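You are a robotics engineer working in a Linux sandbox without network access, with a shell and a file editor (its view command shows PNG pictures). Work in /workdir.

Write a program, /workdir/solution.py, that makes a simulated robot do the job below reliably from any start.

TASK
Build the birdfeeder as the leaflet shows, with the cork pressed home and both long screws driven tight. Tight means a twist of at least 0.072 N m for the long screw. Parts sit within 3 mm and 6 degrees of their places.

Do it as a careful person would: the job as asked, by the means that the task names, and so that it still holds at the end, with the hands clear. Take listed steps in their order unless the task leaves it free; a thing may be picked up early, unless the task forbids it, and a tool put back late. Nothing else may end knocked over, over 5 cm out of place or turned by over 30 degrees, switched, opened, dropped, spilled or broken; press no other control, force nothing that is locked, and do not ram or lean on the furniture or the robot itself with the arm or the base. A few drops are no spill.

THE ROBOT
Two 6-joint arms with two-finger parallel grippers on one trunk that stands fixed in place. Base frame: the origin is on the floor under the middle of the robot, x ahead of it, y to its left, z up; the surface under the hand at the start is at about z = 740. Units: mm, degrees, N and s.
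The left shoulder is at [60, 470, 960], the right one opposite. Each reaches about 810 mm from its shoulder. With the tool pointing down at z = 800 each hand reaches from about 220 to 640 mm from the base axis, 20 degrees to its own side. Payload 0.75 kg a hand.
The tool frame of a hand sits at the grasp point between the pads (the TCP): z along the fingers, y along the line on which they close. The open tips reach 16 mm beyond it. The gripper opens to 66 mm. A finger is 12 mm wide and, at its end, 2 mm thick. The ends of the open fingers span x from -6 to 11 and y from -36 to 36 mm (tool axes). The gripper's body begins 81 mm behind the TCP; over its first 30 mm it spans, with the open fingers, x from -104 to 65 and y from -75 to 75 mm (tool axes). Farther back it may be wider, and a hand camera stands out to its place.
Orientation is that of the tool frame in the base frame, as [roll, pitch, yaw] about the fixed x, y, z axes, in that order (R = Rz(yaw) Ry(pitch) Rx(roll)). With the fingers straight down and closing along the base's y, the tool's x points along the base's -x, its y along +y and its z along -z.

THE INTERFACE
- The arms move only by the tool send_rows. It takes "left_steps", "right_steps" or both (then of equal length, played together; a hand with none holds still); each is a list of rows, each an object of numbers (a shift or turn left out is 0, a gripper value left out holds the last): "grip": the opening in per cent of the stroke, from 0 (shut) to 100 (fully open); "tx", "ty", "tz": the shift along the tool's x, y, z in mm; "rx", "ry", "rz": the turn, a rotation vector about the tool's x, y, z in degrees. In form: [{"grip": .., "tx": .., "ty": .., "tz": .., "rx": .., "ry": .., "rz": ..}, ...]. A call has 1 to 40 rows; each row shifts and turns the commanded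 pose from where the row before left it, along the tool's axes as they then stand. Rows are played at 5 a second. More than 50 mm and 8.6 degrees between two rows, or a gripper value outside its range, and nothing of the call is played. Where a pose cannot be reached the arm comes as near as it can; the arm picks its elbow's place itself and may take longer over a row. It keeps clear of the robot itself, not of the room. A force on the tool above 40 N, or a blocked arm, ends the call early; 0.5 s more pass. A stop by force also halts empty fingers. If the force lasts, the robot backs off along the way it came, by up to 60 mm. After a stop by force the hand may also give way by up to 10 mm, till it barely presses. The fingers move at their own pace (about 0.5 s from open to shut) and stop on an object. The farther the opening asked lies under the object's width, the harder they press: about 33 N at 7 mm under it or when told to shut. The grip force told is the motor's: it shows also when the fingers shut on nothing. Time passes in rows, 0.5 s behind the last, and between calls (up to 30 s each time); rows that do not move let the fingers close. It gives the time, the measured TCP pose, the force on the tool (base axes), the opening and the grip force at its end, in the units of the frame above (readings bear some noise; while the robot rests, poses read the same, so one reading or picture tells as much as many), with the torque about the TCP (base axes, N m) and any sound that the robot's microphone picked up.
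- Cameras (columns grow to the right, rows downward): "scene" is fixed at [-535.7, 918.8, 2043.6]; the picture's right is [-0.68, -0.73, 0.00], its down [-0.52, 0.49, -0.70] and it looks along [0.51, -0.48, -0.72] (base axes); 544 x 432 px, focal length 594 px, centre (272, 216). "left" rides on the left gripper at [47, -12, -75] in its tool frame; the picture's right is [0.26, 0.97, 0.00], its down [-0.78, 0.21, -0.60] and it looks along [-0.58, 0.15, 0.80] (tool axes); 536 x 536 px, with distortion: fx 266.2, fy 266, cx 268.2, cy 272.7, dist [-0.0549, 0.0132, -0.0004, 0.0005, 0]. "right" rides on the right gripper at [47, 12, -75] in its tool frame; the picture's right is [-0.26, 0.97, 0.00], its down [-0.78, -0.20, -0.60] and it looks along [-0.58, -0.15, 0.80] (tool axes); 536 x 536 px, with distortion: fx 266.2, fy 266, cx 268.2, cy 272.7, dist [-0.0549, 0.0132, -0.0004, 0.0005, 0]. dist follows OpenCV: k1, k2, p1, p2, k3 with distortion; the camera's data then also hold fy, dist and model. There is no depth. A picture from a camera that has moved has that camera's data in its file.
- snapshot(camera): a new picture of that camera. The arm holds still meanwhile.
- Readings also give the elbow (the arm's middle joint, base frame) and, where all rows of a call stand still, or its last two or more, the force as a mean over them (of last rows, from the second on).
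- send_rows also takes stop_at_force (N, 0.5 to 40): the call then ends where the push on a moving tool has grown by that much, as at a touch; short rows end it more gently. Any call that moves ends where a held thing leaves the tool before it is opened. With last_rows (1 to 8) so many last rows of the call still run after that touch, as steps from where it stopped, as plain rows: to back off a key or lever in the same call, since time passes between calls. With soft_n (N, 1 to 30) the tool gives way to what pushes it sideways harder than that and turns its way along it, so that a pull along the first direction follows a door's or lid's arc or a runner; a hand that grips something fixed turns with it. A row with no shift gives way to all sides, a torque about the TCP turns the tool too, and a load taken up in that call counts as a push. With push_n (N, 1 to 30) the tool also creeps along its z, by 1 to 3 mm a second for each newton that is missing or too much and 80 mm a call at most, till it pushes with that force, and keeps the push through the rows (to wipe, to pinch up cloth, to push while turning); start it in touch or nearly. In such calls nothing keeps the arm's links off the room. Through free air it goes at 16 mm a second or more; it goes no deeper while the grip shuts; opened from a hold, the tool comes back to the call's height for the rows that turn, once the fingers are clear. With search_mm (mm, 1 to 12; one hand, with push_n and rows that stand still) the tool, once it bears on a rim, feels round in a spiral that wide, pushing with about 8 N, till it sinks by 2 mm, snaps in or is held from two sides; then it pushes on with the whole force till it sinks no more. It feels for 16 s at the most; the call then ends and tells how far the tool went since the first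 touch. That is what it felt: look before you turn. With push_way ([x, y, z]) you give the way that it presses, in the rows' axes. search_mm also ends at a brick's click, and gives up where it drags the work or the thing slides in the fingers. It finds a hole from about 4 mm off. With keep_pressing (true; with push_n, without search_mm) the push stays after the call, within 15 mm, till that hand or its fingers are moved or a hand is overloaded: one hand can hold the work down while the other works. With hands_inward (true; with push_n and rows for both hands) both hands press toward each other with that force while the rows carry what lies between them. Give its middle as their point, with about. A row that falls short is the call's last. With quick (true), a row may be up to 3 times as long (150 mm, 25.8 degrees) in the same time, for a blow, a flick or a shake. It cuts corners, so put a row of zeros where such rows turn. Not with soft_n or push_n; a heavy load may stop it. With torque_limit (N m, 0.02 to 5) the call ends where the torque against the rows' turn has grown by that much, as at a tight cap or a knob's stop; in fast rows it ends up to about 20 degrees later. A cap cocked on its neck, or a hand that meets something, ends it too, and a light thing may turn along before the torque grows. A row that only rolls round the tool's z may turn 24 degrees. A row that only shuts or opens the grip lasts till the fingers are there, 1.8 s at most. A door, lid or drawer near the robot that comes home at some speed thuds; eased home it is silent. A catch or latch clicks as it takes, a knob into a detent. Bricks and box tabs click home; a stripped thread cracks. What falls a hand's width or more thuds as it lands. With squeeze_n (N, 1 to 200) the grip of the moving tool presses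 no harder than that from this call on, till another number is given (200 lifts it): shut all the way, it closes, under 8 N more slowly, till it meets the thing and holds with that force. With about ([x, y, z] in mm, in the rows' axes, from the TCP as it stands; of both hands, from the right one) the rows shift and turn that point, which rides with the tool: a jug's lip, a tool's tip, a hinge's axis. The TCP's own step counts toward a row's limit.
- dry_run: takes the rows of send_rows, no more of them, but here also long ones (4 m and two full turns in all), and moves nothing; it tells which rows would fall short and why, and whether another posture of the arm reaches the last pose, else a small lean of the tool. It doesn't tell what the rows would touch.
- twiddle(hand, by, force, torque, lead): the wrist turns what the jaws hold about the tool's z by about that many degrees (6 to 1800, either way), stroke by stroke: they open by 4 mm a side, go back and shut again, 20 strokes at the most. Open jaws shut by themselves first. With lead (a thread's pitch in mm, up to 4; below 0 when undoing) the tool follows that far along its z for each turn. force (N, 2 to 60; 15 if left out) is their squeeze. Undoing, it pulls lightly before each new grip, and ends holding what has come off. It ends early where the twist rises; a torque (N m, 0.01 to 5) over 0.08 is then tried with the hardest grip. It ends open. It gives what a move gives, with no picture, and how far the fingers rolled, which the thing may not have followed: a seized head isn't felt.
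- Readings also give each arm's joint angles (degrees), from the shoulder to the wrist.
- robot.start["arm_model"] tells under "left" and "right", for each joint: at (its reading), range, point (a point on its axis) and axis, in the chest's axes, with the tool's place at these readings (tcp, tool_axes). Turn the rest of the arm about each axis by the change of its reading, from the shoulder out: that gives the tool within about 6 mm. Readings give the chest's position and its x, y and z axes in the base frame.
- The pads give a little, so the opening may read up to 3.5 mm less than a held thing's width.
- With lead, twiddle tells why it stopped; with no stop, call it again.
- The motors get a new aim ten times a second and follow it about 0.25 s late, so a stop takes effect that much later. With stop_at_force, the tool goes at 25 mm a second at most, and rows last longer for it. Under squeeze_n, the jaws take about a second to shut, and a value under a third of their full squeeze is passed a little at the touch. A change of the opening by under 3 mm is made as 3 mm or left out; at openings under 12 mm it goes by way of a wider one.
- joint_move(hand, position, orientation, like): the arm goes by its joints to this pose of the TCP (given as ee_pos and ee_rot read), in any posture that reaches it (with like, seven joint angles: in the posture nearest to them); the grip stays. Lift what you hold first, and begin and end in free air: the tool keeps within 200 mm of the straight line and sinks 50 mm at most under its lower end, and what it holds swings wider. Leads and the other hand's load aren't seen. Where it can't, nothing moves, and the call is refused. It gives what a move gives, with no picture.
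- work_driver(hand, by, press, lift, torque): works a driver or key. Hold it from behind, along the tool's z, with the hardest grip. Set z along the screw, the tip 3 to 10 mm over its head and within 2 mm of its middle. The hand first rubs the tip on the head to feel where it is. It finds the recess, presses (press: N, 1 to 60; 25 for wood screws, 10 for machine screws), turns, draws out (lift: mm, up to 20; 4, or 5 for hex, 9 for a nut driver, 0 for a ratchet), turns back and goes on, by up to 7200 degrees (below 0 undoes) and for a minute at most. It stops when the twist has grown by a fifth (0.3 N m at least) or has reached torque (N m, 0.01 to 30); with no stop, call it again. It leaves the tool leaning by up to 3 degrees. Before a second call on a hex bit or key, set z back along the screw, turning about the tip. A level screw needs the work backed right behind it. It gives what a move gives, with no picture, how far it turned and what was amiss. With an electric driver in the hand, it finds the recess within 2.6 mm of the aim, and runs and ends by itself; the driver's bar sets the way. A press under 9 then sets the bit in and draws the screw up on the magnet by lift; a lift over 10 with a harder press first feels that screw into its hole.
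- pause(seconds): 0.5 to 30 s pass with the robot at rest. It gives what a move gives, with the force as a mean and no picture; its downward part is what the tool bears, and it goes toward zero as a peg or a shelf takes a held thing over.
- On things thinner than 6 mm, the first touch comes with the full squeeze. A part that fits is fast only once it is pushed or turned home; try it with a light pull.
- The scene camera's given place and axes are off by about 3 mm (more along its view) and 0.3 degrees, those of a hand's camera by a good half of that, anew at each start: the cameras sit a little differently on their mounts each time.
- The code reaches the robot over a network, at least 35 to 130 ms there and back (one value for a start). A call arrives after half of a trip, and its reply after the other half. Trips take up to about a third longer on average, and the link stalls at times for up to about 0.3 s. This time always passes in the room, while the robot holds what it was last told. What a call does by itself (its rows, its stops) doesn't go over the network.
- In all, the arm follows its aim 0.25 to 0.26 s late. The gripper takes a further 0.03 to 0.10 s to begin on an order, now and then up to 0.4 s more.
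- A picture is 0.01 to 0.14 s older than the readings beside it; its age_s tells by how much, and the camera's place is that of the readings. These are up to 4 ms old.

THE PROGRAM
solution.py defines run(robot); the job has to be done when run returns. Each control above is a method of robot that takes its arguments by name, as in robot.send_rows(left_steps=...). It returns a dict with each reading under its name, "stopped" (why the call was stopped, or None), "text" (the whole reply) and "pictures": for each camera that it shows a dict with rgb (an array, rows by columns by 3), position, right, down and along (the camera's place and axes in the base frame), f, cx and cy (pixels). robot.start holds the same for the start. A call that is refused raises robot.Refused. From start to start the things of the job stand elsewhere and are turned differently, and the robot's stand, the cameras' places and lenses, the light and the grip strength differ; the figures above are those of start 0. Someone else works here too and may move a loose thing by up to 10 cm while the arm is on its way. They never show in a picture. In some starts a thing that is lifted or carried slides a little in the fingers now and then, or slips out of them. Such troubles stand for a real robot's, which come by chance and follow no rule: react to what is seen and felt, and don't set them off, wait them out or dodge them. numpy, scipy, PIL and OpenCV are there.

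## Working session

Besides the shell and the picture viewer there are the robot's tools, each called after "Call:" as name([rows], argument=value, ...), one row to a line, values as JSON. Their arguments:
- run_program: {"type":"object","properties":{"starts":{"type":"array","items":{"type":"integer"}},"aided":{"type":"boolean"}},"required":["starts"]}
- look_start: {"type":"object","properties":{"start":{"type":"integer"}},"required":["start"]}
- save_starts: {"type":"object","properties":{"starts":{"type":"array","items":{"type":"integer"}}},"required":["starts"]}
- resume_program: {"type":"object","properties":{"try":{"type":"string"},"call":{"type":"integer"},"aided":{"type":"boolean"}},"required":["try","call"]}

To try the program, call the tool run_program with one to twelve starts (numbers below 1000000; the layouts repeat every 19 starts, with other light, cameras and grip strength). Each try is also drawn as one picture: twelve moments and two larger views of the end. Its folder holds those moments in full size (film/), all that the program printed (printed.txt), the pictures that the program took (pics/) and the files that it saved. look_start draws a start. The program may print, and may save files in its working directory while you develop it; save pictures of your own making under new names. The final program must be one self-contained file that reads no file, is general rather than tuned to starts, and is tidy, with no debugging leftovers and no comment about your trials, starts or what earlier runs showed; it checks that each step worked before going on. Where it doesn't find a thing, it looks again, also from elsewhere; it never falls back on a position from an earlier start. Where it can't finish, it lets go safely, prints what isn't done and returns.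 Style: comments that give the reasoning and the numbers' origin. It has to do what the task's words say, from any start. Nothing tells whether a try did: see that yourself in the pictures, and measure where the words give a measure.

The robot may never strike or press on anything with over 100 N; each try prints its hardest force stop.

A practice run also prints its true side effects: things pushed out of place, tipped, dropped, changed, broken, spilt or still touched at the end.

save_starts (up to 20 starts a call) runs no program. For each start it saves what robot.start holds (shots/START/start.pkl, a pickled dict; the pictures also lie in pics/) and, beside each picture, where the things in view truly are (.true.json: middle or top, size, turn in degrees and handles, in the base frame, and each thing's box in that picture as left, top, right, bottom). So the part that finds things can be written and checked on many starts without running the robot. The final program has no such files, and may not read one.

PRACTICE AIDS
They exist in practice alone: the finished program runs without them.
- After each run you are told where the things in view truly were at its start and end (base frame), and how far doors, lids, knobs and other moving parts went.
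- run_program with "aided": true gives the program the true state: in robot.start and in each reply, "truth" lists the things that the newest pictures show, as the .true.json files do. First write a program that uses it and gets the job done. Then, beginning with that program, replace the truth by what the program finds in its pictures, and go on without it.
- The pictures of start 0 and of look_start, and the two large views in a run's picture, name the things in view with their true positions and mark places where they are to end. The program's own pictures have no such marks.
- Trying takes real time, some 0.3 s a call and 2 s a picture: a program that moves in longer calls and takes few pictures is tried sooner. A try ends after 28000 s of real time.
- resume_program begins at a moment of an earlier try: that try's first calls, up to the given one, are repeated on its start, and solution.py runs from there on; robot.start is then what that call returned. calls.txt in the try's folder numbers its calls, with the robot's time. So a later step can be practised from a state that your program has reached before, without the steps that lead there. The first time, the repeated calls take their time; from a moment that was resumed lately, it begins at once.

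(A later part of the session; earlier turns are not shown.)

```bash
cd /workdir; cat src/m_job.py
```

```text
# ----------------------------------------------------------------------------
# The job.
# ----------------------------------------------------------------------------
# The base is where neither arm reaches all of it, so it is drawn near, with its ridge across the
# robot's front: there the left arm reaches both gables' seats and the right arm the roof's.
SITE = np.array([338.0, 30.0])
TIGHT = 0.072            # N m, as the task asks
WRIST_FRICTION = 0.13    # N m; the most that the wrist's twist reads with nothing to resist it
SUNK = 2.3 + THREAD / 2  # the bit sits 2.3 mm deep in a head; deeper than this, it has gone down with the screw or beside it
FOOTPRINT = Shape([box(-110, 110, -107.3, 107.3, 0, 28, False)], step=8)


class Job(Handling):
    def __init__(self, robot):
        super().__init__(robot)
        self.fast = []        # the cork once it is home, and the screws once they are tight

    def loose(self):
        return [t for t in self.bench.things if t.parent is None and t.kind in SEATS]

    def seats(self, kind, feeder=None):
        feeder = self.feeder(kind) if feeder is None else feeder
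        taken = [t.seat for t in self.bench.of(kind) if t.seat is not None]
        free = [seat for seat in SEATS[kind] if all(np.linalg.norm((seat - other)[:3, 3]) > 10 for other in taken)]
        # A screw slides the last part of its way by itself: lower down, the fingers would meet the hanger.
        short = 58 if kind is SCREW else 0
        return [Goal(feeder @ seat @ likeness, kind.entry, seat, likeness, short) for seat in free for likeness in likenesses(kind)]

    def spots(self, thing, way=()):
        """Free places on the table, off the base's way, from which a hand can later take the thing to its seat."""
        kind, at = thing.kind, thing.pose()[:2, 3]
        if kind in (PANE, SCREW, DRIVER):
            return []  # they do not stand by themselves
        seats, onward = self.seats(kind, way[-1] if way else None), []
        for hand, grasp in itertools.product(self.bench.hands, grasps(kind)):
            cost = grasp.cost + min(strain(hand, shifted(seat.T @ grasp.T, (seat.entry + HOVER) * EZ)) for seat in seats)
            if cost < 8 and not grasp.rough:
                onward.append((cost, hand, grasp))
        onward = sorted(onward, key=lambda option: option[0])[:40]
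        solids = self.bench.solids([thing]) + [(FOOTPRINT, T) for T in way]
        grid = [np.array([x, y]) for x in range(265, 581, 35) for y in range(-440, 521, 40)]
        goals, holder = [], thing.parent if thing.parent in self.bench.hands else None
        for xy, yaw in itertools.product(grid, range(0, kind.symmetry, 45)):
            T = flat(*xy, TABLE, yaw) @ kind.rests[0]
            if holder and all(strain(holder, T @ likeness @ inv(thing.T)) > 25 for likeness in likenesses(kind)):
                continue
            if all(gap(thing.shape, T, *solid, 14) >= 14 for solid in solids):
                cramped = (25 - min(25, *(gap(thing.shape, T, *solid, 25) for solid in solids))) / 1.5
                later = min((cost + strain(hand, T @ grasp.T) for cost, hand, grasp in onward), default=0)
                goals.append(Goal(T, 0, cost=later + cramped + np.linalg.norm(xy - at) / 200 + (max(310 - xy[0], 0) / 40) ** 2))
        goals.sort(key=lambda goal: goal.cost)
        return [Goal(goal.T @ likeness, 0, cost=goal.cost) for goal in goals[:120] for likeness in likenesses(kind)]

    def recover(self):
        """After trouble: notes what has left the fingers, and draws the hands back from what they touch."""
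        for hand in self.bench.hands:
            thing = hand.held
            if thing and not hand.grasp.holds(hand):
                thing.pass_to(None, spread(10, 10))
                thing.lost, hand.held = True, None
            if self.bench.space(hand, postures=[]).room(hand.q, hand.width, hand.load()) < 10:
                with contextlib.suppress(Trouble):
                    hand.retreat(shifted(hand.pose(), 30 * EZ)) if hand.held else hand.back_off(40)

    def persist(self, what, done, step, tries=8):
        """Repeats a step, which goes on from however things then stand, till done() holds."""
        for _ in range(tries):
            if done():
                return
            checkpoint(self, what)  # DEV
            try:
                for thing in self.bench.things:
                    if thing.lost:
                        self.survey.find_again(thing)
                if not done():
                    step()
            except Trouble as trouble:
                print(f'{what}: {trouble}')
                note('TROUBLE', what, trouble)  # DEV
                self.recover()
        if not done():
            raise Trouble(f'gave up on {what}')

    def move(self, thing, goals, limit=60.0):
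        """Takes the thing, if it is not held yet, to one of the goals; False if no grasp serves for any."""
        chosen = plan(self.bench, thing, goals, limit) if goals else None
        if chosen:
            hand, grasp, goal = chosen
            if hand.held is None:
                self.take(hand, thing, grasp)
            if hand.held is thing:
                (self.set_down if goal.seat is None else self.seat)(hand, goal)
        return bool(chosen)

    def unseat(self, kind, limit):
        """The roof or the hanger counts as not fitted if it has slid off its seat by that much; tells whether it has."""
        part, = self.bench.of(kind)
        if part.seat is not None and misfit(part.shape, part.T, part.seat).max() > limit:
            part.seat = None
        return part.seat is None

    def right_up(self, hand, gable):
        """Pushed out by over 6 degrees, a gable may jam in its pocket. The held pane, turned flat to it and
        15 mm down its outer face, strokes it upright. They touch 10.5 mm from the gable's middle."""
        def tool(lean, yaw, out, up):
            contact = pose((-10.5 - out, 0, GABLE_HEIGHT + up), turn(EY, lean))
            return self.base.pose() @ gable.seat @ contact @ flat(0, 0, -15, yaw) @ inv(hand.held.T)

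        clear = GABLE_HEIGHT * lean_of(gable) * DEG + 8
        ways = [[tool(lean, yaw, *at) for at in ((clear, 40), (clear, 0), (-1, 0), (8, 0), (8, 40))]
                for lean in (0, 15, 25) for yaw in (-90, 90)]
        way = min(ways, key=lambda poses: max(strain(hand, T) for T in poses))
        postures = [hand.joints_for(T) for T in way]
        self.bench.make_way(hand, postures)
        self.bench.travel(hand, postures[0])
        for T in way[1:]:
            hand.go(T, STEADY / 2)
        gable.put(self.base, gable.seat, spread(0.4, (0.3, 2, 0.3)))

    def fit(self, kind):
        """Seats one more part of the kind. One that only an awkward grasp takes there goes by way of the
        table, and so does one that fails again and again; but a pane goes no more easily into its rack."""
        waiting = [t for t in self.bench.of(kind) if t.seat is None]
        thing = max(waiting, key=lambda t: (t.parent in self.bench.hands, t.pose()[0, 3]))
        limits, failures = iter([15]), itertools.count(1)

        def step():
            held = thing.parent in self.bench.hands
            if kind is SCREW and len(waiting) == 2 and self.unseat(HANGER, 4.0):
                self.clear_hands()
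                self.fit_all(HANGER)
            elif held and kind is PANE and max(map(lean_of, self.bench.of(GABLE))) > 6:
                self.right_up(thing.parent, max(self.bench.of(GABLE), key=lean_of))
            elif held and kind is not PANE and next(failures) % (3 if kind is SCREW else 2) == 0:
                self.put_away(thing.parent)
            elif not (self.move(thing, self.seats(kind), next(limits, 60)) or self.move(thing, self.spots(thing))
                      or self.rake(thing) or self.move(thing, self.seats(kind))):
                thing.lost = thing.parent is None
                raise Trouble('it is out of reach')

        self.persist(f'the {kind.name}', lambda: thing.seat is not None, step, 10)

    def fit_all(self, kind):
        while any(thing.seat is None for thing in self.bench.of(kind)):
            self.fit(kind)

    def ways(self):
        """Ways for the base to a site, as (cost, poses, loose things in the way); the cheapest is returned."""
        start, loose = self.base.pose(), self.loose()
        fixed = self.bench.solids(loose + [self.base])
        margins = [min(6, gap(FOOTPRINT, start, *solid) - 1) for solid in fixed]
        nearest = wrap(-90 - yaw_of(start), 180)
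        options = []
        for dx, dy, turned, bend, (begin, end) in itertools.product(
                (-10, 0, 10, 25), range(-50, 31, 10), [nearest] + [nearest - math.copysign(180, nearest)] * (abs(nearest) > 50),
                ((0, 0), (0, -40), (0, 40), (-50, 0)), ((0, 1), (0, 0.5), (0.5, 1))[:3 if abs(nearest) > 15 else 1]):
            cost = (dx / 12) ** 2 + (dy / 20) ** 2 + abs(turned) / 60 + np.abs(bend).sum() / 80 + 0.3 * (end - begin < 1)
            options.append((cost, SITE + (dx, dy), turned, np.array(bend), begin, end))
        best = (math.inf, None, None)
        for cost, site, turned, bend, begin, end in sorted(options, key=lambda option: option[0]):
            if cost >= best[0]:
                break
            way = [flat(*start[:2, 3] + t * (site - start[:2, 3]) + 4 * t * (1 - t) * bend, TABLE,
                        yaw_of(start) + turned * np.clip((t - begin) / (end - begin), 0, 1)) for t in np.linspace(0, 1, 15)[1:]]
            onward = [shifted(way[-1], -by * EY) for by in (60, 120, 180)]
            if all(gap(FOOTPRINT, T, *solid, 6) >= margin for T in way[::-1] + onward for solid, margin in zip(fixed, margins)):
                # What would be left between the base and the robot's stand is in the way, too.
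                blocking = [t for t in loose if any(gap(FOOTPRINT, T, t.shape, t.pose(), 12) < 12
                                                    for T in way + [shifted(way[-1], -30 * EX)])]
                cost += sum(1 if t.kind is WEDGE else 4 for t in blocking)
                if cost < best[0]:
                    best = (cost, way, blocking)
        if best[1] is None:
            raise Trouble('there is no free way for the base')
        note('way', best[0], best[1][-1][:2, 3], [t.kind.name for t in best[2]])  # DEV
        return best[1:]

    def drag(self, way):
        """Takes the base by a wall and slides it as far along the way as one grasp allows."""
        options = []
        for hand in self.bench.hands:
            planner = Planner(self.bench, hand, self.base)
            for grasp in grasps(BASE):
                strains = [strain(hand, T @ grasp.T) for T in [self.base.pose()] + way]
                joints = [hand.joints_for(T @ grasp.T) for T in [self.base.pose()] + way]
                count = next((k for k, q in enumerate(joints) if q is None or k and np.abs(q - joints[k - 1]).max() > 40), len(joints)) - 1
                if count > 0:
                    # Pulled off its line of travel, the base twists in the fingers.
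                    lever = np.cross(unit(way[-1][:3, 3] - self.base.pose()[:3, 3]), self.base.pose()[:3, :3] @ grasp.T[:3, 3])[2]
                    cost = grasp.cost + max(strains[:count + 1]) + (lever / 50) ** 2 + (len(way) - count) + 8 * (count < len(way))
                    options.append((cost, planner, grasp, count))
        best, least = None, math.inf
        for cost, planner, grasp, count in sorted(options, key=lambda option: option[0]):
            if cost < least:
                last = way[count - 1] @ grasp.T
                cost += planner.taking(grasp) + planner.crowding(
                    planner.after, [(T @ grasp.T, grasp.opening, ()) for T in way[count - 1::-3]]
                    + [(planner.hand.standoff(last, grasp.depth + 10), grasp.opening, ())])
            if cost < least:
                best, least = (planner.hand, grasp, count), cost
        if best is None:
            raise Trouble('the base is out of reach')
        hand, grasp, count = best
        note('drag', hand.name, least, grasp.T[:3, 3], count)  # DEV
        self.bench.make_way(hand, [hand.joints_for(T @ grasp.T) for T in way[count - 1::-3]])
        if self.reach_for(hand, self.base, grasp):
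            self.close_on(hand, self.base, grasp)
            hand.held = None
            try:
                path = [hand.joints_for(T @ inv(self.base.T), 1.0) for T in way[:count]]
                hand.follow([q for q in path if q is not None], STEADY, touch=True)
            finally:
                hand.held = self.base
                self.let_go(hand, None, spread(1, 1))
                T = self.base.pose()
                self.base.put(None, flat(*T[:2, 3], TABLE, yaw_of(T)), lying(BASE, 4, 3))
            self.base.lost = not self.look([hand], self.base)
            note('dragged', self.base.T[:3, 3], yaw_of(self.base.T))  # DEV

    def base_near(self):
        T = self.base.pose()
        dx, dy = T[:2, 3] - SITE
        return not self.base.lost and -18 < dx < 32 and -58 < dy < 38 and abs(wrap(yaw_of(T) + 90, 180)) < 7

    def clear_away(self, thing, way):
        """Takes a thing off the base's way, by the easiest means first. The wedge comes first in the leaflet,
        so it may go straight to its seat."""
        seats = self.seats(WEDGE) if thing.kind is WEDGE else []
        if not self.move(thing, seats, 9):
            spots = self.spots(thing, way)
            if not (self.move(thing, spots, 25) or self.rake(thing) or self.move(thing, spots + seats)
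                    or thing.parent and self.move(thing, self.spots(thing))):
                raise Trouble(f'the {thing.kind.name} is in the way and out of reach')

    def bring_base(self):
        def step():
            way, blocking = self.ways()
            blocking = [hand.held for hand in self.bench.hands if hand.held] + sorted(blocking, key=lambda t: t.kind is not WEDGE)
            if blocking:
                self.clear_away(blocking[0], way)
            else:
                self.drag(way)

        self.persist('the base', self.base_near, step, 14)

    def touch(self, thing, touches, shove=np.zeros(3)):
        """Brings the fingers' ends to the best of some poses at the thing, from which they can also go on
        by the shove. Returns that hand and pose, or None if the thing was not where it was thought."""
        options = [(touch.cost + max(strain(hand, shifted(thing.pose() @ touch.T, by)) for by in (shove, 20 * EZ)), hand, touch)
                   for hand in self.bench.hands if hand.held is None for touch in touches]
        planners, best, least = {hand: Planner(self.bench, hand, thing) for hand in self.bench.hands}, None, 60.0
        for cost, hand, touch in sorted(options, key=lambda option: option[0]):
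            if cost < least:
                poses = [shifted(thing.pose() @ touch.T, share * shove) for share in (0.33, 0.67, 1)]
                cost += planners[hand].taking(touch) + planners[hand].crowding(planners[hand].after, [(T, touch.opening, ()) for T in poses])
            if cost < least:
                best, least = (hand, touch), cost
        if best is None:
            raise Trouble(f'the {thing.kind.name} is out of reach')
        note('touch', best[0].name, least, tw(inv(DOWN_T) @ best[1].T)[3:])  # DEV
        self.bench.make_way(best[0], [best[0].joints_for(shifted(thing.pose() @ best[1].T, shove))])
        return best if self.reach_for(best[0], thing, best[1]) else None

    def push(self, thing, touches, way, distance, slack):
        """Pushes a thing over the table by the distance; the fingers start `slack` mm short of it."""
        hand, touch = self.touch(thing, touches, (distance + slack) * way) or (None, None)
        if hand:
            start = thing.pose()
            try:
                hand.go(shifted(start @ touch.T, (distance + slack) * way), STEADY / 2, touch=True)
            finally:
                gone = max((hand.pose() - start @ touch.T)[:3, 3] @ way - slack, 0)
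                thing.put(None, shifted(start, gone * way), lying(thing.kind, 4, 3))
            hand.back_off(75, 40)
            thing.lost = not self.look([hand], thing)
            note('pushed', thing.T[:3, 3], yaw_of(thing.T))  # DEV

    def rake(self, thing):
        """Close to the stand no hand fits round the wedge. The shut fingers, leaning away from the stand by
        their own taper, reach its near slope and draw it out as far as there is room. False if that is no help."""
        if thing.kind is not WEDGE or thing.parent is not None or thing.pose()[0, 3] > 240:
            return False
        near, solids = -math.copysign(1, thing.pose()[0, 1]), self.bench.solids([thing])
        way = -near * thing.pose()[:3, 1]
        room = next((by for by in range(0, 55, 3) if any(gap(thing.shape, shifted(thing.pose(), by * way), *solid, 1) < 1
                                                         for solid in solids)), 55) - 4
        touches = [Grasp((0, near * (y + 5.5), 31.8 - 0.955 * y), 90 + 90 * s, pitch, -s * near * roll, 0, 0, 45,
                         cost=(12 - y) / 2, round_=True)
                   for y in (5, 7, 9, 12) for s in SIGNS for pitch in range(-30, 31, 10) for roll in (16, 20, 24)]
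        if room > 10:
            self.push(thing, touches, way, room, 4)
        return room > 10

    def press(self, hand, force):
        """Presses straight down; tells whether something snapped. The robot's own pressing ends at 30 N. For
        more, the hand is sent 60 mm down, which the force stop cuts short at some 50 N."""
        way = hand.firm_way()
        if force <= 30:
            reply = hand.send([{}] * 12, push_n=force, push_way=way.tolist())
        else:
            reply = hand.send(shifts([force / 8 * way] * 8))
        note('press', force, reply['stopped'], reply[hand.name + '_force'])  # DEV
        hand.withdraw(-35 * way)
        return 'snap' in (reply.get('heard') or '')

    def press_cork(self):
        """The cork snaps as it goes home, and the loose roof may slide under the push."""
        (cork,), (roof,) = self.bench.of(CORK), self.bench.of(ROOF)
        touches = [Grasp((0, 0, 26 + 5 * abs(math.sin(pitch * DEG))), yaw, pitch, 0, 14, 14, 12, cost=(pitch / 12) ** 2)
                   for yaw in range(0, 360, 30) for pitch in range(-30, 31, 10)]
        forces = iter((30, 50, 60, 70, 70, 70))

        def step():
            self.fit_all(ROOF)
            hand, touch = self.touch(cork, touches) or (None, None)
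            if hand:
                force = next(forces)
                snapped = self.press(hand, force)
                hand.back_off(30)
                hand.open_to(OPENING)
                self.belief.loosen(roof.block, lying(ROOF, 2, 1))
                self.belief.loosen(cork.block, spread((0.5, 0.5, 2), (2, 2, 0.1)))
                self.review(roof, self.base, cork)
                # Home, the cap's underside lies on the ridge; vision then has it within a millimetre.
                proud = (cork.T - inv(roof.seat) @ cork.seat)[2, 3]
                note('pressed', snapped, proud, tw(inv(roof.seat) @ roof.T))  # DEV
                if snapped or force > 50 and proud < 1:
                    self.fast.append(cork)
                self.unseat(ROOF, 1.8)

        self.persist('pressing the cork', lambda: cork in self.fast, step, 5)
        self.fit_all(ROOF)

    def heads(self, screw, shove=np.zeros(3)):
        """The driver's poses on the screw's head."""
        head = flat(*apply(screw.pose(), (0, 0, SCREW_LENGTH)) + shove)
        return [Goal(head @ flat(0, 0, 0, yaw), 0, np.eye(4), flat(0, 0, 0, yaw), kept=True) for yaw in range(0, 360, 30)]

    def short_of_reach(self, limit):
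        """How far the feeder has to go to the right for the right arm to stand the driver on both screws
        within that limit of strain."""
        hand, grasp = self.bench.right, grasps(DRIVER)[0]
        for by in range(0, 300, 5):
            hovers = [[shifted(goal.T @ grasp.T, HOVER * EZ) for goal in self.heads(screw, -by * EY)] for screw in self.bench.of(SCREW)]
            if all(min(strain(hand, T) for T in poses) < limit for poses in hovers):
                return by
        raise Trouble('the driver cannot reach the screws')

    def push_feeder(self):
        """Both open fingers push low on the end wall, which keeps the feeder straight. Beside a rack they
        have to be closer together, or higher up."""
        def step():
            end = math.copysign(1, self.base.pose()[1, 0])
            touches = [Grasp((end * 119, 0, z), 90 + 90 * end * s, s * pitch, 0, width, width, 20, cost=z / 3 - width / 10)
                       for s in SIGNS for pitch in (25, 35, 45, 55) for width in (OPENING, 45, 25) for z in (14, 21)]
            self.push(self.base, touches, -end * self.base.pose()[:3, 0], self.short_of_reach(0.2), 7)

        self.persist('pushing the feeder', lambda: not self.base.lost and self.short_of_reach(0.9) == 0, step, 4)

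    def run_driver(self, approach):
        """The driver runs while its bit is pressed on, and sinks by 1.8 mm a call, till its clutch slips with
        a click. The wrist then bears the screw's twist. Tells whether that is enough with the screw down, and
        how deep the bit went. Where it stops sinking it is led round once, in case it has missed the recess."""
        hand, depth, stalls, twisted = approach.hand, -math.inf, 0, False
        way = hand.firm_way(hand.held.T[:3, 3])
        circle = np.diff([np.zeros(3)] + [turn(EZ, 25 * k) @ EX * 3.2 for k in range(15)] + [np.zeros(3)] * 2, axis=0)
        try:
            for _ in range(14):
                reply = hand.send(shifts(circle) if stalls else [{}] * 10, push_n=8, push_way=way.tolist())
                before, depth = depth, FLOOR + SCREW_LENGTH - (hand.held.pose() - self.base.pose())[2, 3]
                note('drive', stalls, reply['stopped'], reply[hand.name + '_wrist_torque'], reply[hand.name + '_force'], depth, tw(inv(approach.place()) @ hand.held.pose()))  # DEV
                confirmed = twisted or 'click' in (reply.get('heard') or '')
                twisted = reply[hand.name + '_wrist_torque'][2] > TIGHT + WRIST_FRICTION and depth > SUNK
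                stalls = stalls + 1 if depth < before + 0.7 and not twisted else 0
                if reply['stopped'] or approach.miss() > 8 or stalls > 1:
                    break
                if twisted and confirmed:
                    return True, depth
            return False, depth
        finally:
            hand.withdraw(-35 * way)

    def follow_feeder(self, eyes, screw):
        """The clutch's twist is about as much as the table's friction bears, so the whole feeder may have
        turned clockwise round the screw. The steps are 2.5 mm at its far corners."""
        views = [self.bench.snap(hand) for hand in eyes]
        self.bench.shift(views, self.base, [screw.seat @ flat(0, 0, 0, -by) @ inv(screw.seat) for by in np.arange(2, 60, 0.7)])
        self.belief.loosen(self.base.block, lying(BASE, 1.5, 0.7))
        self.bench.measure(views, self.base, self.upset(self.base))
        note('followed', self.base.T[:3, 3], yaw_of(self.base.T))  # DEV

    def drive(self, screw):
        """A bit that sinks all the way and meets no twist has come down beside the head. After two such
        misses the aim is led round, by as much as the recess catches."""
        (driver,), (roof,), (hanger,) = (self.bench.of(kind) for kind in (DRIVER, ROOF, HANGER))
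        misses = []

        def head():
            return flat(*apply(screw.pose(), (0, 0, SCREW_LENGTH)))

        def step():
            chosen = plan(self.bench, driver, self.heads(screw), 60)
            if chosen is None:
                raise Trouble('the driver cannot reach')
            hand, grasp, goal = chosen
            if hand.held is None:
                self.take(hand, driver, grasp)
            if hand.held is driver:
                approach = Approach(self, hand, goal, head, [self.base, roof, hanger, screw])
                aside = 2.6 * scout(len(misses), 1)
                approach.align(5, 1.2, aside)
                approach.observe()
                approach.align(4, 1.0, aside)
                approach.go(-3, aside)
                tight, depth = self.run_driver(approach)
                self.follow_feeder(approach.eyes, screw)
                if tight:
                    self.fast.append(screw)
                    return
                self.stand(screw, screw.seat, 2.5 if depth > SUNK else 1.0)
                if depth < SUNK:
                    approach.jog()
                else:
                    misses.append(aside)
                self.review(screw, hanger, roof)

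        self.persist('driving a screw', lambda: screw in self.fast, step, 10)

    def put_away(self, hand):
        """What the hand holds goes back where it came from, or onto a free place of the table."""
        thing = hand.held
        if thing:
            step = functools.partial(self.put_back, hand) if thing.home else lambda: self.move(thing, self.spots(thing))
            self.persist(f'putting the {thing.kind.name} away', lambda: hand.held is None, step, 4)

    def drive_screws(self):
        self.push_feeder()
        for screw in self.bench.of(SCREW):
            self.belief.loosen(screw.block, spread((0.1, 0.1, 0.5), (0.3, 0.3, 0.1)))
            self.review(screw, *self.bench.of(HANGER), *self.bench.of(ROOF))
            note('head', tw(inv(screw.seat) @ screw.T), sds(self.belief.doubt(self.base, screw)))  # DEV
        for screw in sorted(self.bench.of(SCREW), key=lambda screw: screw.pose()[1, 3]):
            self.drive(screw)
        self.put_away(self.bench.right)

    def take_stock(self):
        self.survey.take_stock()
        self.base = self.survey.base

    def clear_hands(self):
        for hand in self.bench.hands:
            try:
                self.put_away(hand)
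                self.bench.park(hand)
            except Trouble as trouble:
                print(f'Not clear: {trouble}')

    def run(self):
        steps = [('finding the kit', self.take_stock), ('placing the base', self.bring_base)]
        for kind in SEATS:
            steps.append((f'fitting the {kind.name}', functools.partial(self.fit_all, kind)))
            if kind is CORK:
                steps.append(('pressing the cork', self.press_cork))
        steps.append(('driving the screws', self.drive_screws))
        steps = steps[getattr(self, 'stage', 0):]  # DEV
        try:
            while steps:
                steps[0][1]()
                steps.pop(0)
                self.stage = getattr(self, 'stage', 0) + 1  # DEV
        except Trouble as trouble:
            print(f'Stopped: {trouble}. Not done: ' + ', '.join(name for name, _ in steps) + '.')
        self.clear_hands()
        if not steps:
            print('The birdfeeder is built.')


def run(robot):
    Job(robot).run()
```

```bash
cd /workdir; cat src/j_survey.py src/h_bench.py
```

```text
# ----------------------------------------------------------------------------
# The survey: views from above, which calibrate the arms on the base and cover the table.
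# ----------------------------------------------------------------------------
LOW, HIGH = (170, -500), (750, 590)   # the corners of the table's part that is within reach
CELLS = np.array([(x, y, TABLE + 15.0) for x in range(LOW[0] + 10, HIGH[0], 25) for y in range(LOW[1], HIGH[1], 25)])
# Large and plain things first: each hides its own edges from the search for the next.
STOCK = ((LEAFLET, 1), (ROOF, 1), (DRIVER, 1), (DRIVER_BLOCK, 1), (SCREW_BLOCK, 1), (PERCH_RACK, 1), (GABLE, 2), (WEDGE, 1),
         (PANE_RACK, 1), (PERCH, 2), (CORK, 1), (HANGER, 1))


def lying(kind, mm, degrees):
    """The deviations of a thing that rests on the table; a round one has no yaw to be unsure of."""
    return spread((mm, mm, 0.2), (0.1, 0.1, degrees if kind.symmetry > 15 else 0.1))


class Survey:
    def __init__(self, bench):
        self.bench, self.views, self.base = bench, [], None
        self.misses = []   # the places at which a thing has been missed
        self.seen = np.zeros(len(CELLS))
        self.outlooks = {hand: self.draw_outlooks(hand) for hand in bench.hands}

    def draw_outlooks(self, hand):
        """Viewpoints drawn at random high over the hand's side: joints, how well each cell shows, camera."""
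        space, random, found = Space(hand, UNSEEN), np.random.default_rng(1), []
        point = Viewpoint(hand, hand.q, OPENING)
        while len(found) < 400:
            x, y, z, yaw, pitch, roll = random.uniform((200, -20, 1010, -130, -25, -20), (560, 560, 1090, 130, 35, 20))
            point.q = hand.joints_for(pose((x, y * hand.side, z), facing(yaw, pitch, roll)), margin=12)
            if point.q is not None and point.q[4] > 25 and abs(point.q[3]) < 70 and space.room(point.q, OPENING) >= BERTH:
                found.append((point.q, self.quality(point), point.pose()))
        return found

    @staticmethod
    def quality(point):
        """For each cell: 1 where a millimetre of it covers 0.6 pixels or more."""
        T = point.pose()
        sight = CELLS - T[:3, 3]
        density = point.lens.focal[0] ** 2 * -sight[:, 2] / np.linalg.norm(sight, axis=1) ** 3
        return np.minimum(density / 0.6 ** 2, 1) * point.shows(apply(inv(T), CELLS))

    def view_from(self, hand, merit):
        """Takes a picture from the outlook of most merit for the way there. None is used twice."""
        outlooks = self.outlooks[hand]
        outlooks.sort(key=lambda outlook: merit(*outlook) / (1 + np.abs(outlook[0] - hand.q).max() / 250))
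        q = outlooks.pop()[0]
        self.bench.make_way(hand, [q])
        self.bench.travel(hand, q, OPENING)
        self.views.append(self.bench.snap(hand))
        self.seen += self.quality(self.views[-1])
        return self.views[-1]

    def calibrate(self, hand):
        """Four views of the base from unlike postures. Till then the camera may be 6 degrees off, so the
        base is searched for in each picture anew. A sharp camera gives it a support of 0.7."""
        point, postures, supports = Viewpoint(hand, hand.q, OPENING), [], []
        middle = np.linalg.norm(CELLS[:, :2] - (460, 20), axis=1) < 200

        def merit(q, cells, camera):
            if self.base is None:
                return np.minimum(cells, np.maximum(1.2 - self.seen, 0.1))[middle].sum()
            points = apply(inv(camera) @ self.base.T, BASE.shape.wire[::20])
            unlike = min([80] + [np.linalg.norm((q - p) * (1, 1, 1, 1.5, 1.5, 0.5)) for p in postures])
            return point.shows(points).mean() ** 3 / np.linalg.norm(points.mean(0)) * unlike

        for _ in range(9):
            support = self.sight_base(self.view_from(hand, merit))
            if support:
                postures.append(hand.q)
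                supports.append(support)
            if len(postures) == 4:
                hand.clarity = min(np.median(supports) / 0.7, 1.0)
                return
        raise Trouble(f'the {hand.name} camera did not find the base')

    def sight_base(self, view):
        """The support for the base in the view, or 0. Wrong fits stay under 0.4; a blurred right one has 0.45."""
        centre, span = (np.array([460, 20]), 200) if self.base is None else (self.base.T[:2, 3], 110)
        for T, _ in Chart([view], centre - span, centre + span, blur=4).places(BASE, 2):
            guess, doubt = inv(view.pose()) @ T, np.diag(spread(20, 5) ** 2)
            match = view.match(BASE.shape, guess, doubt, search=12)
            if match and match.support > 0.42 and match.length > 500:
                if self.base is None:
                    self.base = self.bench.add(BASE, T, lying(BASE, 30, 10))
                elif np.linalg.norm((T - self.base.T)[:2, 3]) > 45:
                    self.base.put(None, T, lying(BASE, 30, 10))
                turned = abs(wrap(yaw_of(T) - yaw_of(self.base.T))) > 90
                return match.support * (self.bench.absorb([view], self.base, match.T @ flat(0, 0, 0, 180 * turned)) > 0)
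        return 0

    def cover(self, hand, wanted, worth):
        """More views while one brings that many cells nearer to what is wanted of each."""
        def gain(q, cells, camera):
            return np.minimum(cells, np.maximum(wanted - self.seen, 0)).sum()

        while max(gain(*outlook) for outlook in self.outlooks[hand]) > worth:
            view = self.view_from(hand, gain)
            if self.base.parent is None and not self.base.lost:
                self.bench.absorb([view], self.base)

    def examine(self, kind, T, thing=None):
        """The support that the four best views give to a thing near that pose, and the pose that they fit."""
        sights = []
        for view in self.views:
            expected, screens = inv(view.pose()) @ T, self.bench.screens(view, thing)[:-1]
            rows = view.visible(kind.shape, expected, screens, stride=4)
            if len(rows) > 3:
                sights.append((Edges(view.lens, rows, expected, 4 * kind.shape.step).share.sum(), view, expected, screens))
        shown, due, twist = 1e-6, 100.0, np.zeros(6)
        for _, view, expected, screens in sorted(sights, key=lambda sight: -sight[0])[:4]:
            match = view.match(kind.shape, expected, np.diag(spread((4, 4, 1.5), (0.4, 0.4, 3)) ** 2), screens)
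            if match:
                shown, due = shown + match.length, due + match.length / max(match.support, 1e-3)
                twist += match.length * to_twist(inv(expected) @ match.T)
        return shown / due, T @ from_twist(twist / shown * (1, 1, 0, 0, 0, 1))

    def rested(self, kind, T):
        """Views from above hardly tell a perch's height, but its place does: along a slot of the rack it lies in that."""
        for rack in self.bench.of(PERCH_RACK) if kind is PERCH else []:
            x, y = apply(inv(rack.pose()), T[:3, 3])[:2]
            if abs(x) < 70 and abs(abs(y) - SLOT) < 12 and abs(wrap(yaw_of(T) - yaw_of(rack.pose()), 180)) < 8:
                return rack.pose() @ flat(x, math.copysign(SLOT, y), 0) @ kind.rests[1]
        return flat(*T[:2, 3], TABLE, yaw_of(T)) @ kind.rests[0]

    def fits_in(self, kind, T):
        """No two things share a place, but for a driver's shaft and the hole in its block."""
        drivers = self.bench.of(DRIVER) if kind is DRIVER_BLOCK else []
        if drivers and np.abs(np.abs(apply(inv(T), drivers[0].pose()[:3, 3])[:2]) - (41.5, 0)).max() > 12:
            return False
        return all(gap(kind.shape, T, thing.shape, thing.pose(), 0) > -3.5
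                   for thing in self.bench.things if not thing.missing() and thing not in drivers)

    def find(self, kind, count, low=LOW, high=HIGH, lead=1.0):
        """Up to that many poses of things of the kind that are not known yet, each with `lead` times the
        merit of the best rival."""
        known = [(thing.shape, thing.pose()) for thing in self.bench.things if not thing.missing()]
        if kind is LEAFLET:
            places = Chart(self.views, (600, -100), (900, 450), known, reach=220).places(kind, 12, (-125, -55))
        else:
            places = Chart(self.views, low, high, known).places(kind, 12)
        turns = (0, 180) if kind is GABLE else (0,)
        # Any pale board's edge scores up to 0.18 as a perch.
        faint, rated = 0.21 if kind is PERCH else 0.04, []
        for T, score in places:
            # A clear favourite needs no rivals; the leaflet's long edge leaves it free to slide.
            sure = sum(support > 1.5 * kind.least for _, support, _ in rated) >= count
            if score < faint or sure and score < (0.8 if kind is LEAFLET else 0.9) * places[count - 1][1]:
                break
            support, T = max((self.examine(kind, self.rested(kind, T) @ flat(0, 0, 0, yaw)) for yaw in turns), key=lambda fit: fit[0])
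            T = self.rested(kind, T)
            if support > kind.least * (0.75 if score > 0.4 else 1) and self.fits_in(kind, T):
                rated.append((score * support ** 2, support, T))
                note('find', kind.name, score, support, T[:3, 3], yaw_of(T))  # DEV
        found = []
        for merit, _, T in sorted(rated, key=lambda rating: -rating[0]):
            if all(gap(kind.shape, T, kind.shape, other, 0) >= 0 and np.linalg.norm((T - other)[:3, 3]) > 10 for _, other in found):
                found.append((merit, T))
        rival = found[count][0] if len(found) > count else 0
        return [T for merit, T in found[:count] if merit >= lead * rival]

    def fill(self, holder):
        """Racks and blocks tell where their contents stand; the close look before a grasp confirms it."""
        add = self.bench.add
        if holder.kind is PANE_RACK:
            for s in SIGNS:
                add(PANE, pose((0, s * 30, 7.8)), spread((2, 0.5, 0.3), (1, 0.1, 0.3)), holder)
        elif holder.kind is SCREW_BLOCK:
            for s in SIGNS:
                add(SCREW, pose((s * 25, 0, 6)), spread(0.4, (0.25, 0.25, 0.1)), holder)
        elif holder.kind is DRIVER_BLOCK:
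            driver, = self.bench.of(DRIVER)
            x = math.copysign(41.5, apply(inv(holder.T), driver.T[:3, 3])[0])
            driver.put(holder, pose((x, 0, 6)), spread(1, (0.7, 0.7, 3)))
            add(HAND_DRIVER, pose((-x, 0, 0)), spread(1, 1), holder)

    def list_stock(self, lead=1.0):
        """Adds what the views show of the things still missing; returns the names of the rest."""
        bench = self.bench
        for kind, count in STOCK:
            if len(bench.of(kind)) < count and (kind is not DRIVER_BLOCK or bench.of(DRIVER)):
                for T in self.find(kind, count - len(bench.of(kind)), lead=lead):
                    self.fill(bench.add(kind, T, lying(kind, 3, 2)))
        return [kind.name for kind, count in STOCK if len(bench.of(kind)) < count]

    def take_stock(self):
        """Finds everything; while something is missing or in doubt the table is covered more densely."""
        bench = self.bench
        bench.park(bench.right)
        for wanted, lead in ((1.8, 1.8), (3.0, 1.4), (4.2, 1.0)):
            for hand in bench.hands:
                if wanted < 2:
                    self.calibrate(hand)
                self.cover(hand, wanted * (CELLS[:, 1] > (0 if hand is bench.left else -np.inf)), 25)
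                bench.park(hand)
            missing = self.list_stock(lead)
            if not missing:
                bench.unseen, self.views = [], []
                return
        raise Trouble('not found: ' + ', '.join(missing))

    def spot(self, thing, false, low, high):
        """Whether the views show a lost thing where it was, unless that place is false, or else on the table within
        the bounds. A thing that left the fingers was last in the air, where chance gives it a support of 0.25."""
        last, thing.lost = thing.pose(), False
        support, T = self.examine(thing.kind, last, thing)
        note('still', thing.kind.name, support)  # DEV
        if support > max(1.2 * thing.kind.least, 0.34 * (thing.parent is None)) and not false:
            thing.T = thing.T @ inv(last) @ T
            self.bench.belief.loosen(thing.block, lying(thing.kind, 2, 2))
            return True
        thing.lost = True
        for T in self.find(thing.kind, 1 + false, low, high):
            if not false or np.linalg.norm((T - last)[:2, 3]) > 25:
                thing.put(None, T, lying(thing.kind, 3, 2))
                thing.lost = False
                return True
        return False

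    def find_again(self, thing):
        """Looks for a thing that did not show where it was thought to be: there and around first, then everywhere.
        Missed three times at one place on the table, it is taken for a false find."""
        last, bench = thing.pose()[:2, 3], self.bench
        self.misses.append(last)
        false = thing.parent is None and thing is not self.base and sum(np.linalg.norm(last - at) < 15 for at in self.misses) == 3
        self.views, self.seen = [], np.zeros(len(CELLS))
        for reach, wanted in ((170, 1.8), (300, 2.5), (1200, 3.0)):
            near = np.abs(CELLS[:, :2] - last).max(1) < reach
            for hand in sorted(bench.hands, key=lambda hand: -hand.side * last[1]):
                if hand.held is None:
                    self.cover(hand, wanted * near, 0.08 * min(near.sum(), 300))
            if self.spot(thing, false, np.maximum(last - reach, LOW), np.minimum(last + reach, HIGH)):
                if np.linalg.norm(thing.pose()[:2, 3] - last) < 8:
                    # It was there all along, so in this light its edges show poorly from near by.
                    thing.least = min(thing.least, max(0.65 * thing.kind.least, 0.18))
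                return
        raise Trouble(f'the {thing.kind.name} is lost')


# ----------------------------------------------------------------------------
# The bench: both hands and all things found so far.
# ----------------------------------------------------------------------------
# Till the table has been searched, everything up to the height of a standing driver counts as taken,
# and so does the far side, where the leaflet leans.
UNSEEN = [(Shape([box(150, 900, -700, 700, TABLE, TABLE + 230, False)], step=50), np.eye(4)),
          (Shape([box(650, 900, -700, 700, TABLE, TABLE + 270, False)], step=50), np.eye(4))]
FEWEST = 20.0   # pixels of edge; fewer tell nothing


class Bench:
    def __init__(self, robot):
        self.robot, self.belief, self.things, self.unseen = robot, Belief(), [], UNSEEN
        self.left, self.right = self.hands = Hand(self, 'left'), Hand(self, 'right')

    def call(self, control, **arguments):
        try:
            reply = getattr(self.robot, control)(**arguments)
        except self.robot.Refused as refusal:
            raise Trouble(f'{control} was refused: {refusal}') from None
        if reply.get('heard'): note('heard', reply['heard'])  # DEV
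        for hand in self.hands:
            if hand.name + '_ee_pos' in reply:
                hand.moved_to(hand.solve(hand.reading(reply)))
                hand.width, hand.squeeze = reply[hand.name + '_grip_width'], reply[hand.name + '_gripper_force']
        return reply

    def other(self, hand):
        return self.right if hand is self.left else self.left

    def of(self, kind):
        return [thing for thing in self.things if thing.kind is kind]

    def solids(self, without=()):
        """The things that are in no hand, but for those named and what rests in them."""
        return self.unseen + [(thing.shape, thing.pose()) for thing in self.things
                              if not thing.missing() and not {*thing.carriers()} & {*without, *self.hands}]

    def space(self, hand, without=(), postures=None):
        """The other arm counts where it stands, unless other postures, or none, are given."""
        other = self.other(hand)
        return Space(hand, self.solids(without), other, [other.q] if postures is None else postures)

    def make_way(self, hand, postures):
        """Parks the other arm if it is near any of the postures."""
        other = self.other(hand)
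        space = Space(hand, [], other, [other.q], furniture=False)
        if any(space.room(q, OPENING, hand.load(), 30) < 30 for q in postures if q is not None):
            self.park(other)

    def travel(self, hand, goal, width=None, may_park=True):
        """Takes the hand to the joint angles; the other arm makes way if it has to. Out of a narrow place
        it goes slowly, and then needs less of a berth."""
        if goal is None:
            raise Trouble(f'the {hand.name} arm cannot reach')
        widest, speed = max(hand.width, width or 0), FAST if hand.held is None else 0.75 * FAST
        for berth in (BERTH, BERTH, 12, 7, 3):
            path = self.space(hand).route(hand.q, goal, widest, hand.load(), berth=berth)
            if path is not None:
                note('berth', berth) if berth < BERTH else 0  # DEV
                return hand.follow(path, speed * (berth / BERTH) ** 0.7, width)
            if may_park:
                self.park(self.other(hand))
        raise Trouble(f'no free way for the {hand.name} arm')

    def visit(self, hand, postures):
        """Takes the empty hand to the first of the postures that has a free way; tells whether one had."""
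        for q in postures:
            if q is hand.q:
                return True
            path = self.space(hand).route(hand.q, q, OPENING, tries=10)
            if path is not None:
                hand.follow(path, FAST, OPENING)
                return True
        return False

    def park(self, hand):
        """Takes the hand to its own side, high up."""
        goal = hand.joints_for(pose((290, 470 * hand.side, 1070), facing(0)))
        if np.abs(goal - hand.q).max() > 5:
            self.travel(hand, goal, may_park=False)

    def snap(self, hand):
        picture = self.call('snapshot', camera=hand.name)['pictures'][hand.name]
        hand.moved_to(hand.solve(given_pose(picture) @ inv(hand.mount)))
        return View(hand, picture, hand.q, hand.width)

    def add(self, kind, T, deviations, parent=None):
        self.things.append(Thing(self.belief, kind, T, deviations, parent))
        return self.things[-1]

    def screens(self, point, thing=None):
        """What may hide the thing from a viewpoint: the other things and the other gripper, in the camera's frame."""
        other, back = self.other(point.arm), inv(point.pose())
        solids = [(t.shape, t.pose()) for t in self.things if t is not thing and not t.missing()] + [(other.gripper(), other.pose())]
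        return [(shape, back @ T) for shape, T in solids]

    def match(self, view, thing, guess=None):
        """The thing's fit in the view; None if it does not show there."""
        expected, doubt = self.belief.relative(view, thing)[0], self.belief.doubt(view, thing)
        match = view.match(thing.shape, expected, doubt, self.screens(view, thing), guess, 8 if guess is None else 12)
        return match if match and match.support >= thing.least and match.length >= FEWEST else None

    def absorb(self, views, thing, guess=None):
        """Learns from each view in turn; tells how many pixels of edge then fit in all."""
        matches = []
        for view in views:
            matches.append(self.match(view, thing, guess))
            if matches[-1]:
                self.belief.learn(view, thing, matches[-1].T, matches[-1].weight, matches[-1].pull)
        matches[:-1] = [match and self.match(view, thing) for view, match in zip(views, matches[:-1])]
        return sum(match.length for match in matches if match)

    def shift(self, views, thing, moves):
        """For what the usual search misses: tries the moves, given in the thing's frame. Tells whether one
        was clearly better, and then has the thing there."""
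        start = thing.T

        def merit(move):
            thing.T, total = start @ move, 0.0
            for view in views:
                T = inv(view.pose()) @ thing.pose()
                total += view.evidence(thing.kind, T, view.visible(thing.shape, T, self.screens(view, thing), 2), 2)
            return total

        here, (best, k) = merit(np.eye(4)), max((merit(move), k) for k, move in enumerate(moves))
        note('  slide', thing.kind.name, int(here), int(best), tw(moves[k]))  # DEV
        moved = best > here + 0.05 * abs(here) + 5
        thing.T = start @ moves[k] if moved else start
        self.belief.loosen(thing.block, moved * np.r_[3 * np.abs(unit(moves[k][:3, 3])), 0, 0, 0])
        return moved

    def slide(self, views, thing):
        """Long edges go on fitting where a thing has been slid along them, by up to the 10 cm that someone may
        move it. A pane is only ever misjudged by a little: in its rack, where it is seen edge on."""
        steps = range(-12, 13) if thing.kind is PANE else range(-102, 103, 4)
        axes = [EX] if thing.kind in (PERCH, PANE) else [EX, EY]
        return self.shift(views, thing, [pose(by * axis) for axis in axes for by in steps if abs(by) > 2])

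    def faces_away(self, views, gable):
        """Whether the grooves are in the gable's other face. All else fits either way round, so only their
        own edges count: from close above, two notches with some 50 pixels of edge, of which 5 may be chance."""
        total = 0.0
        for view, (sign, yaw) in itertools.product(views, ((-1, 0), (1, 180))):
            T = inv(view.pose()) @ gable.pose() @ flat(0, 0, 0, yaw)
            rows = view.visible(gable.shape, T, self.screens(view, gable))
            total += sign * view.evidence(GABLE, T, rows[(rows[:, 0] > 2.9) & (np.abs(np.abs(rows[:, 1]) - GROOVE_Y) < 2.4)])
        note('  faces away?', int(total))  # DEV
        return total > 5

    def measure(self, views, thing, upset=None):
        """Learns from the views; tells whether they show the thing. upset: the covariance of a disturbance
        that it may have had, which is believed only if it brings clearly more edges to fit."""
        before = self.belief.state()
        was = [self.belief.relative(view, thing)[0] for view in views]  # DEV
        length = self.absorb(views, thing)
        # The larger a thing, the more of its edges may fit somewhere by chance.
        chance = 2 * math.sqrt(thing.shape.half[:2].prod()) / 3
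        needed = max(1.12 * length + 15 if thing.seat is None else 1.2 * length + 15 + chance, FEWEST + chance)
        best = self.belief.state()
        steady = length  # DEV
        for first in range(0 if upset is None else len(views)):
            self.belief.restore(before)
            self.belief.loosen(thing.block, upset)
            moved = self.absorb(views[first:] + views[:first], thing)
            if moved > needed:
                length, needed, best = moved, moved, self.belief.state()
        self.belief.restore(best)
        note('  see', ''.join(view.arm.name[0] for view in views), thing.kind.name, 'MOVED %d >' % steady if steady != length else '', int(length), tw(inv(was[0]) @ self.belief.relative(views[0], thing)[0]))  # DEV
        for k, view in enumerate(views): record(len(views) - 1 - k, thing.kind.name, was[k], self.belief.relative(view, thing)[0])  # DEV
        return length > 0
```

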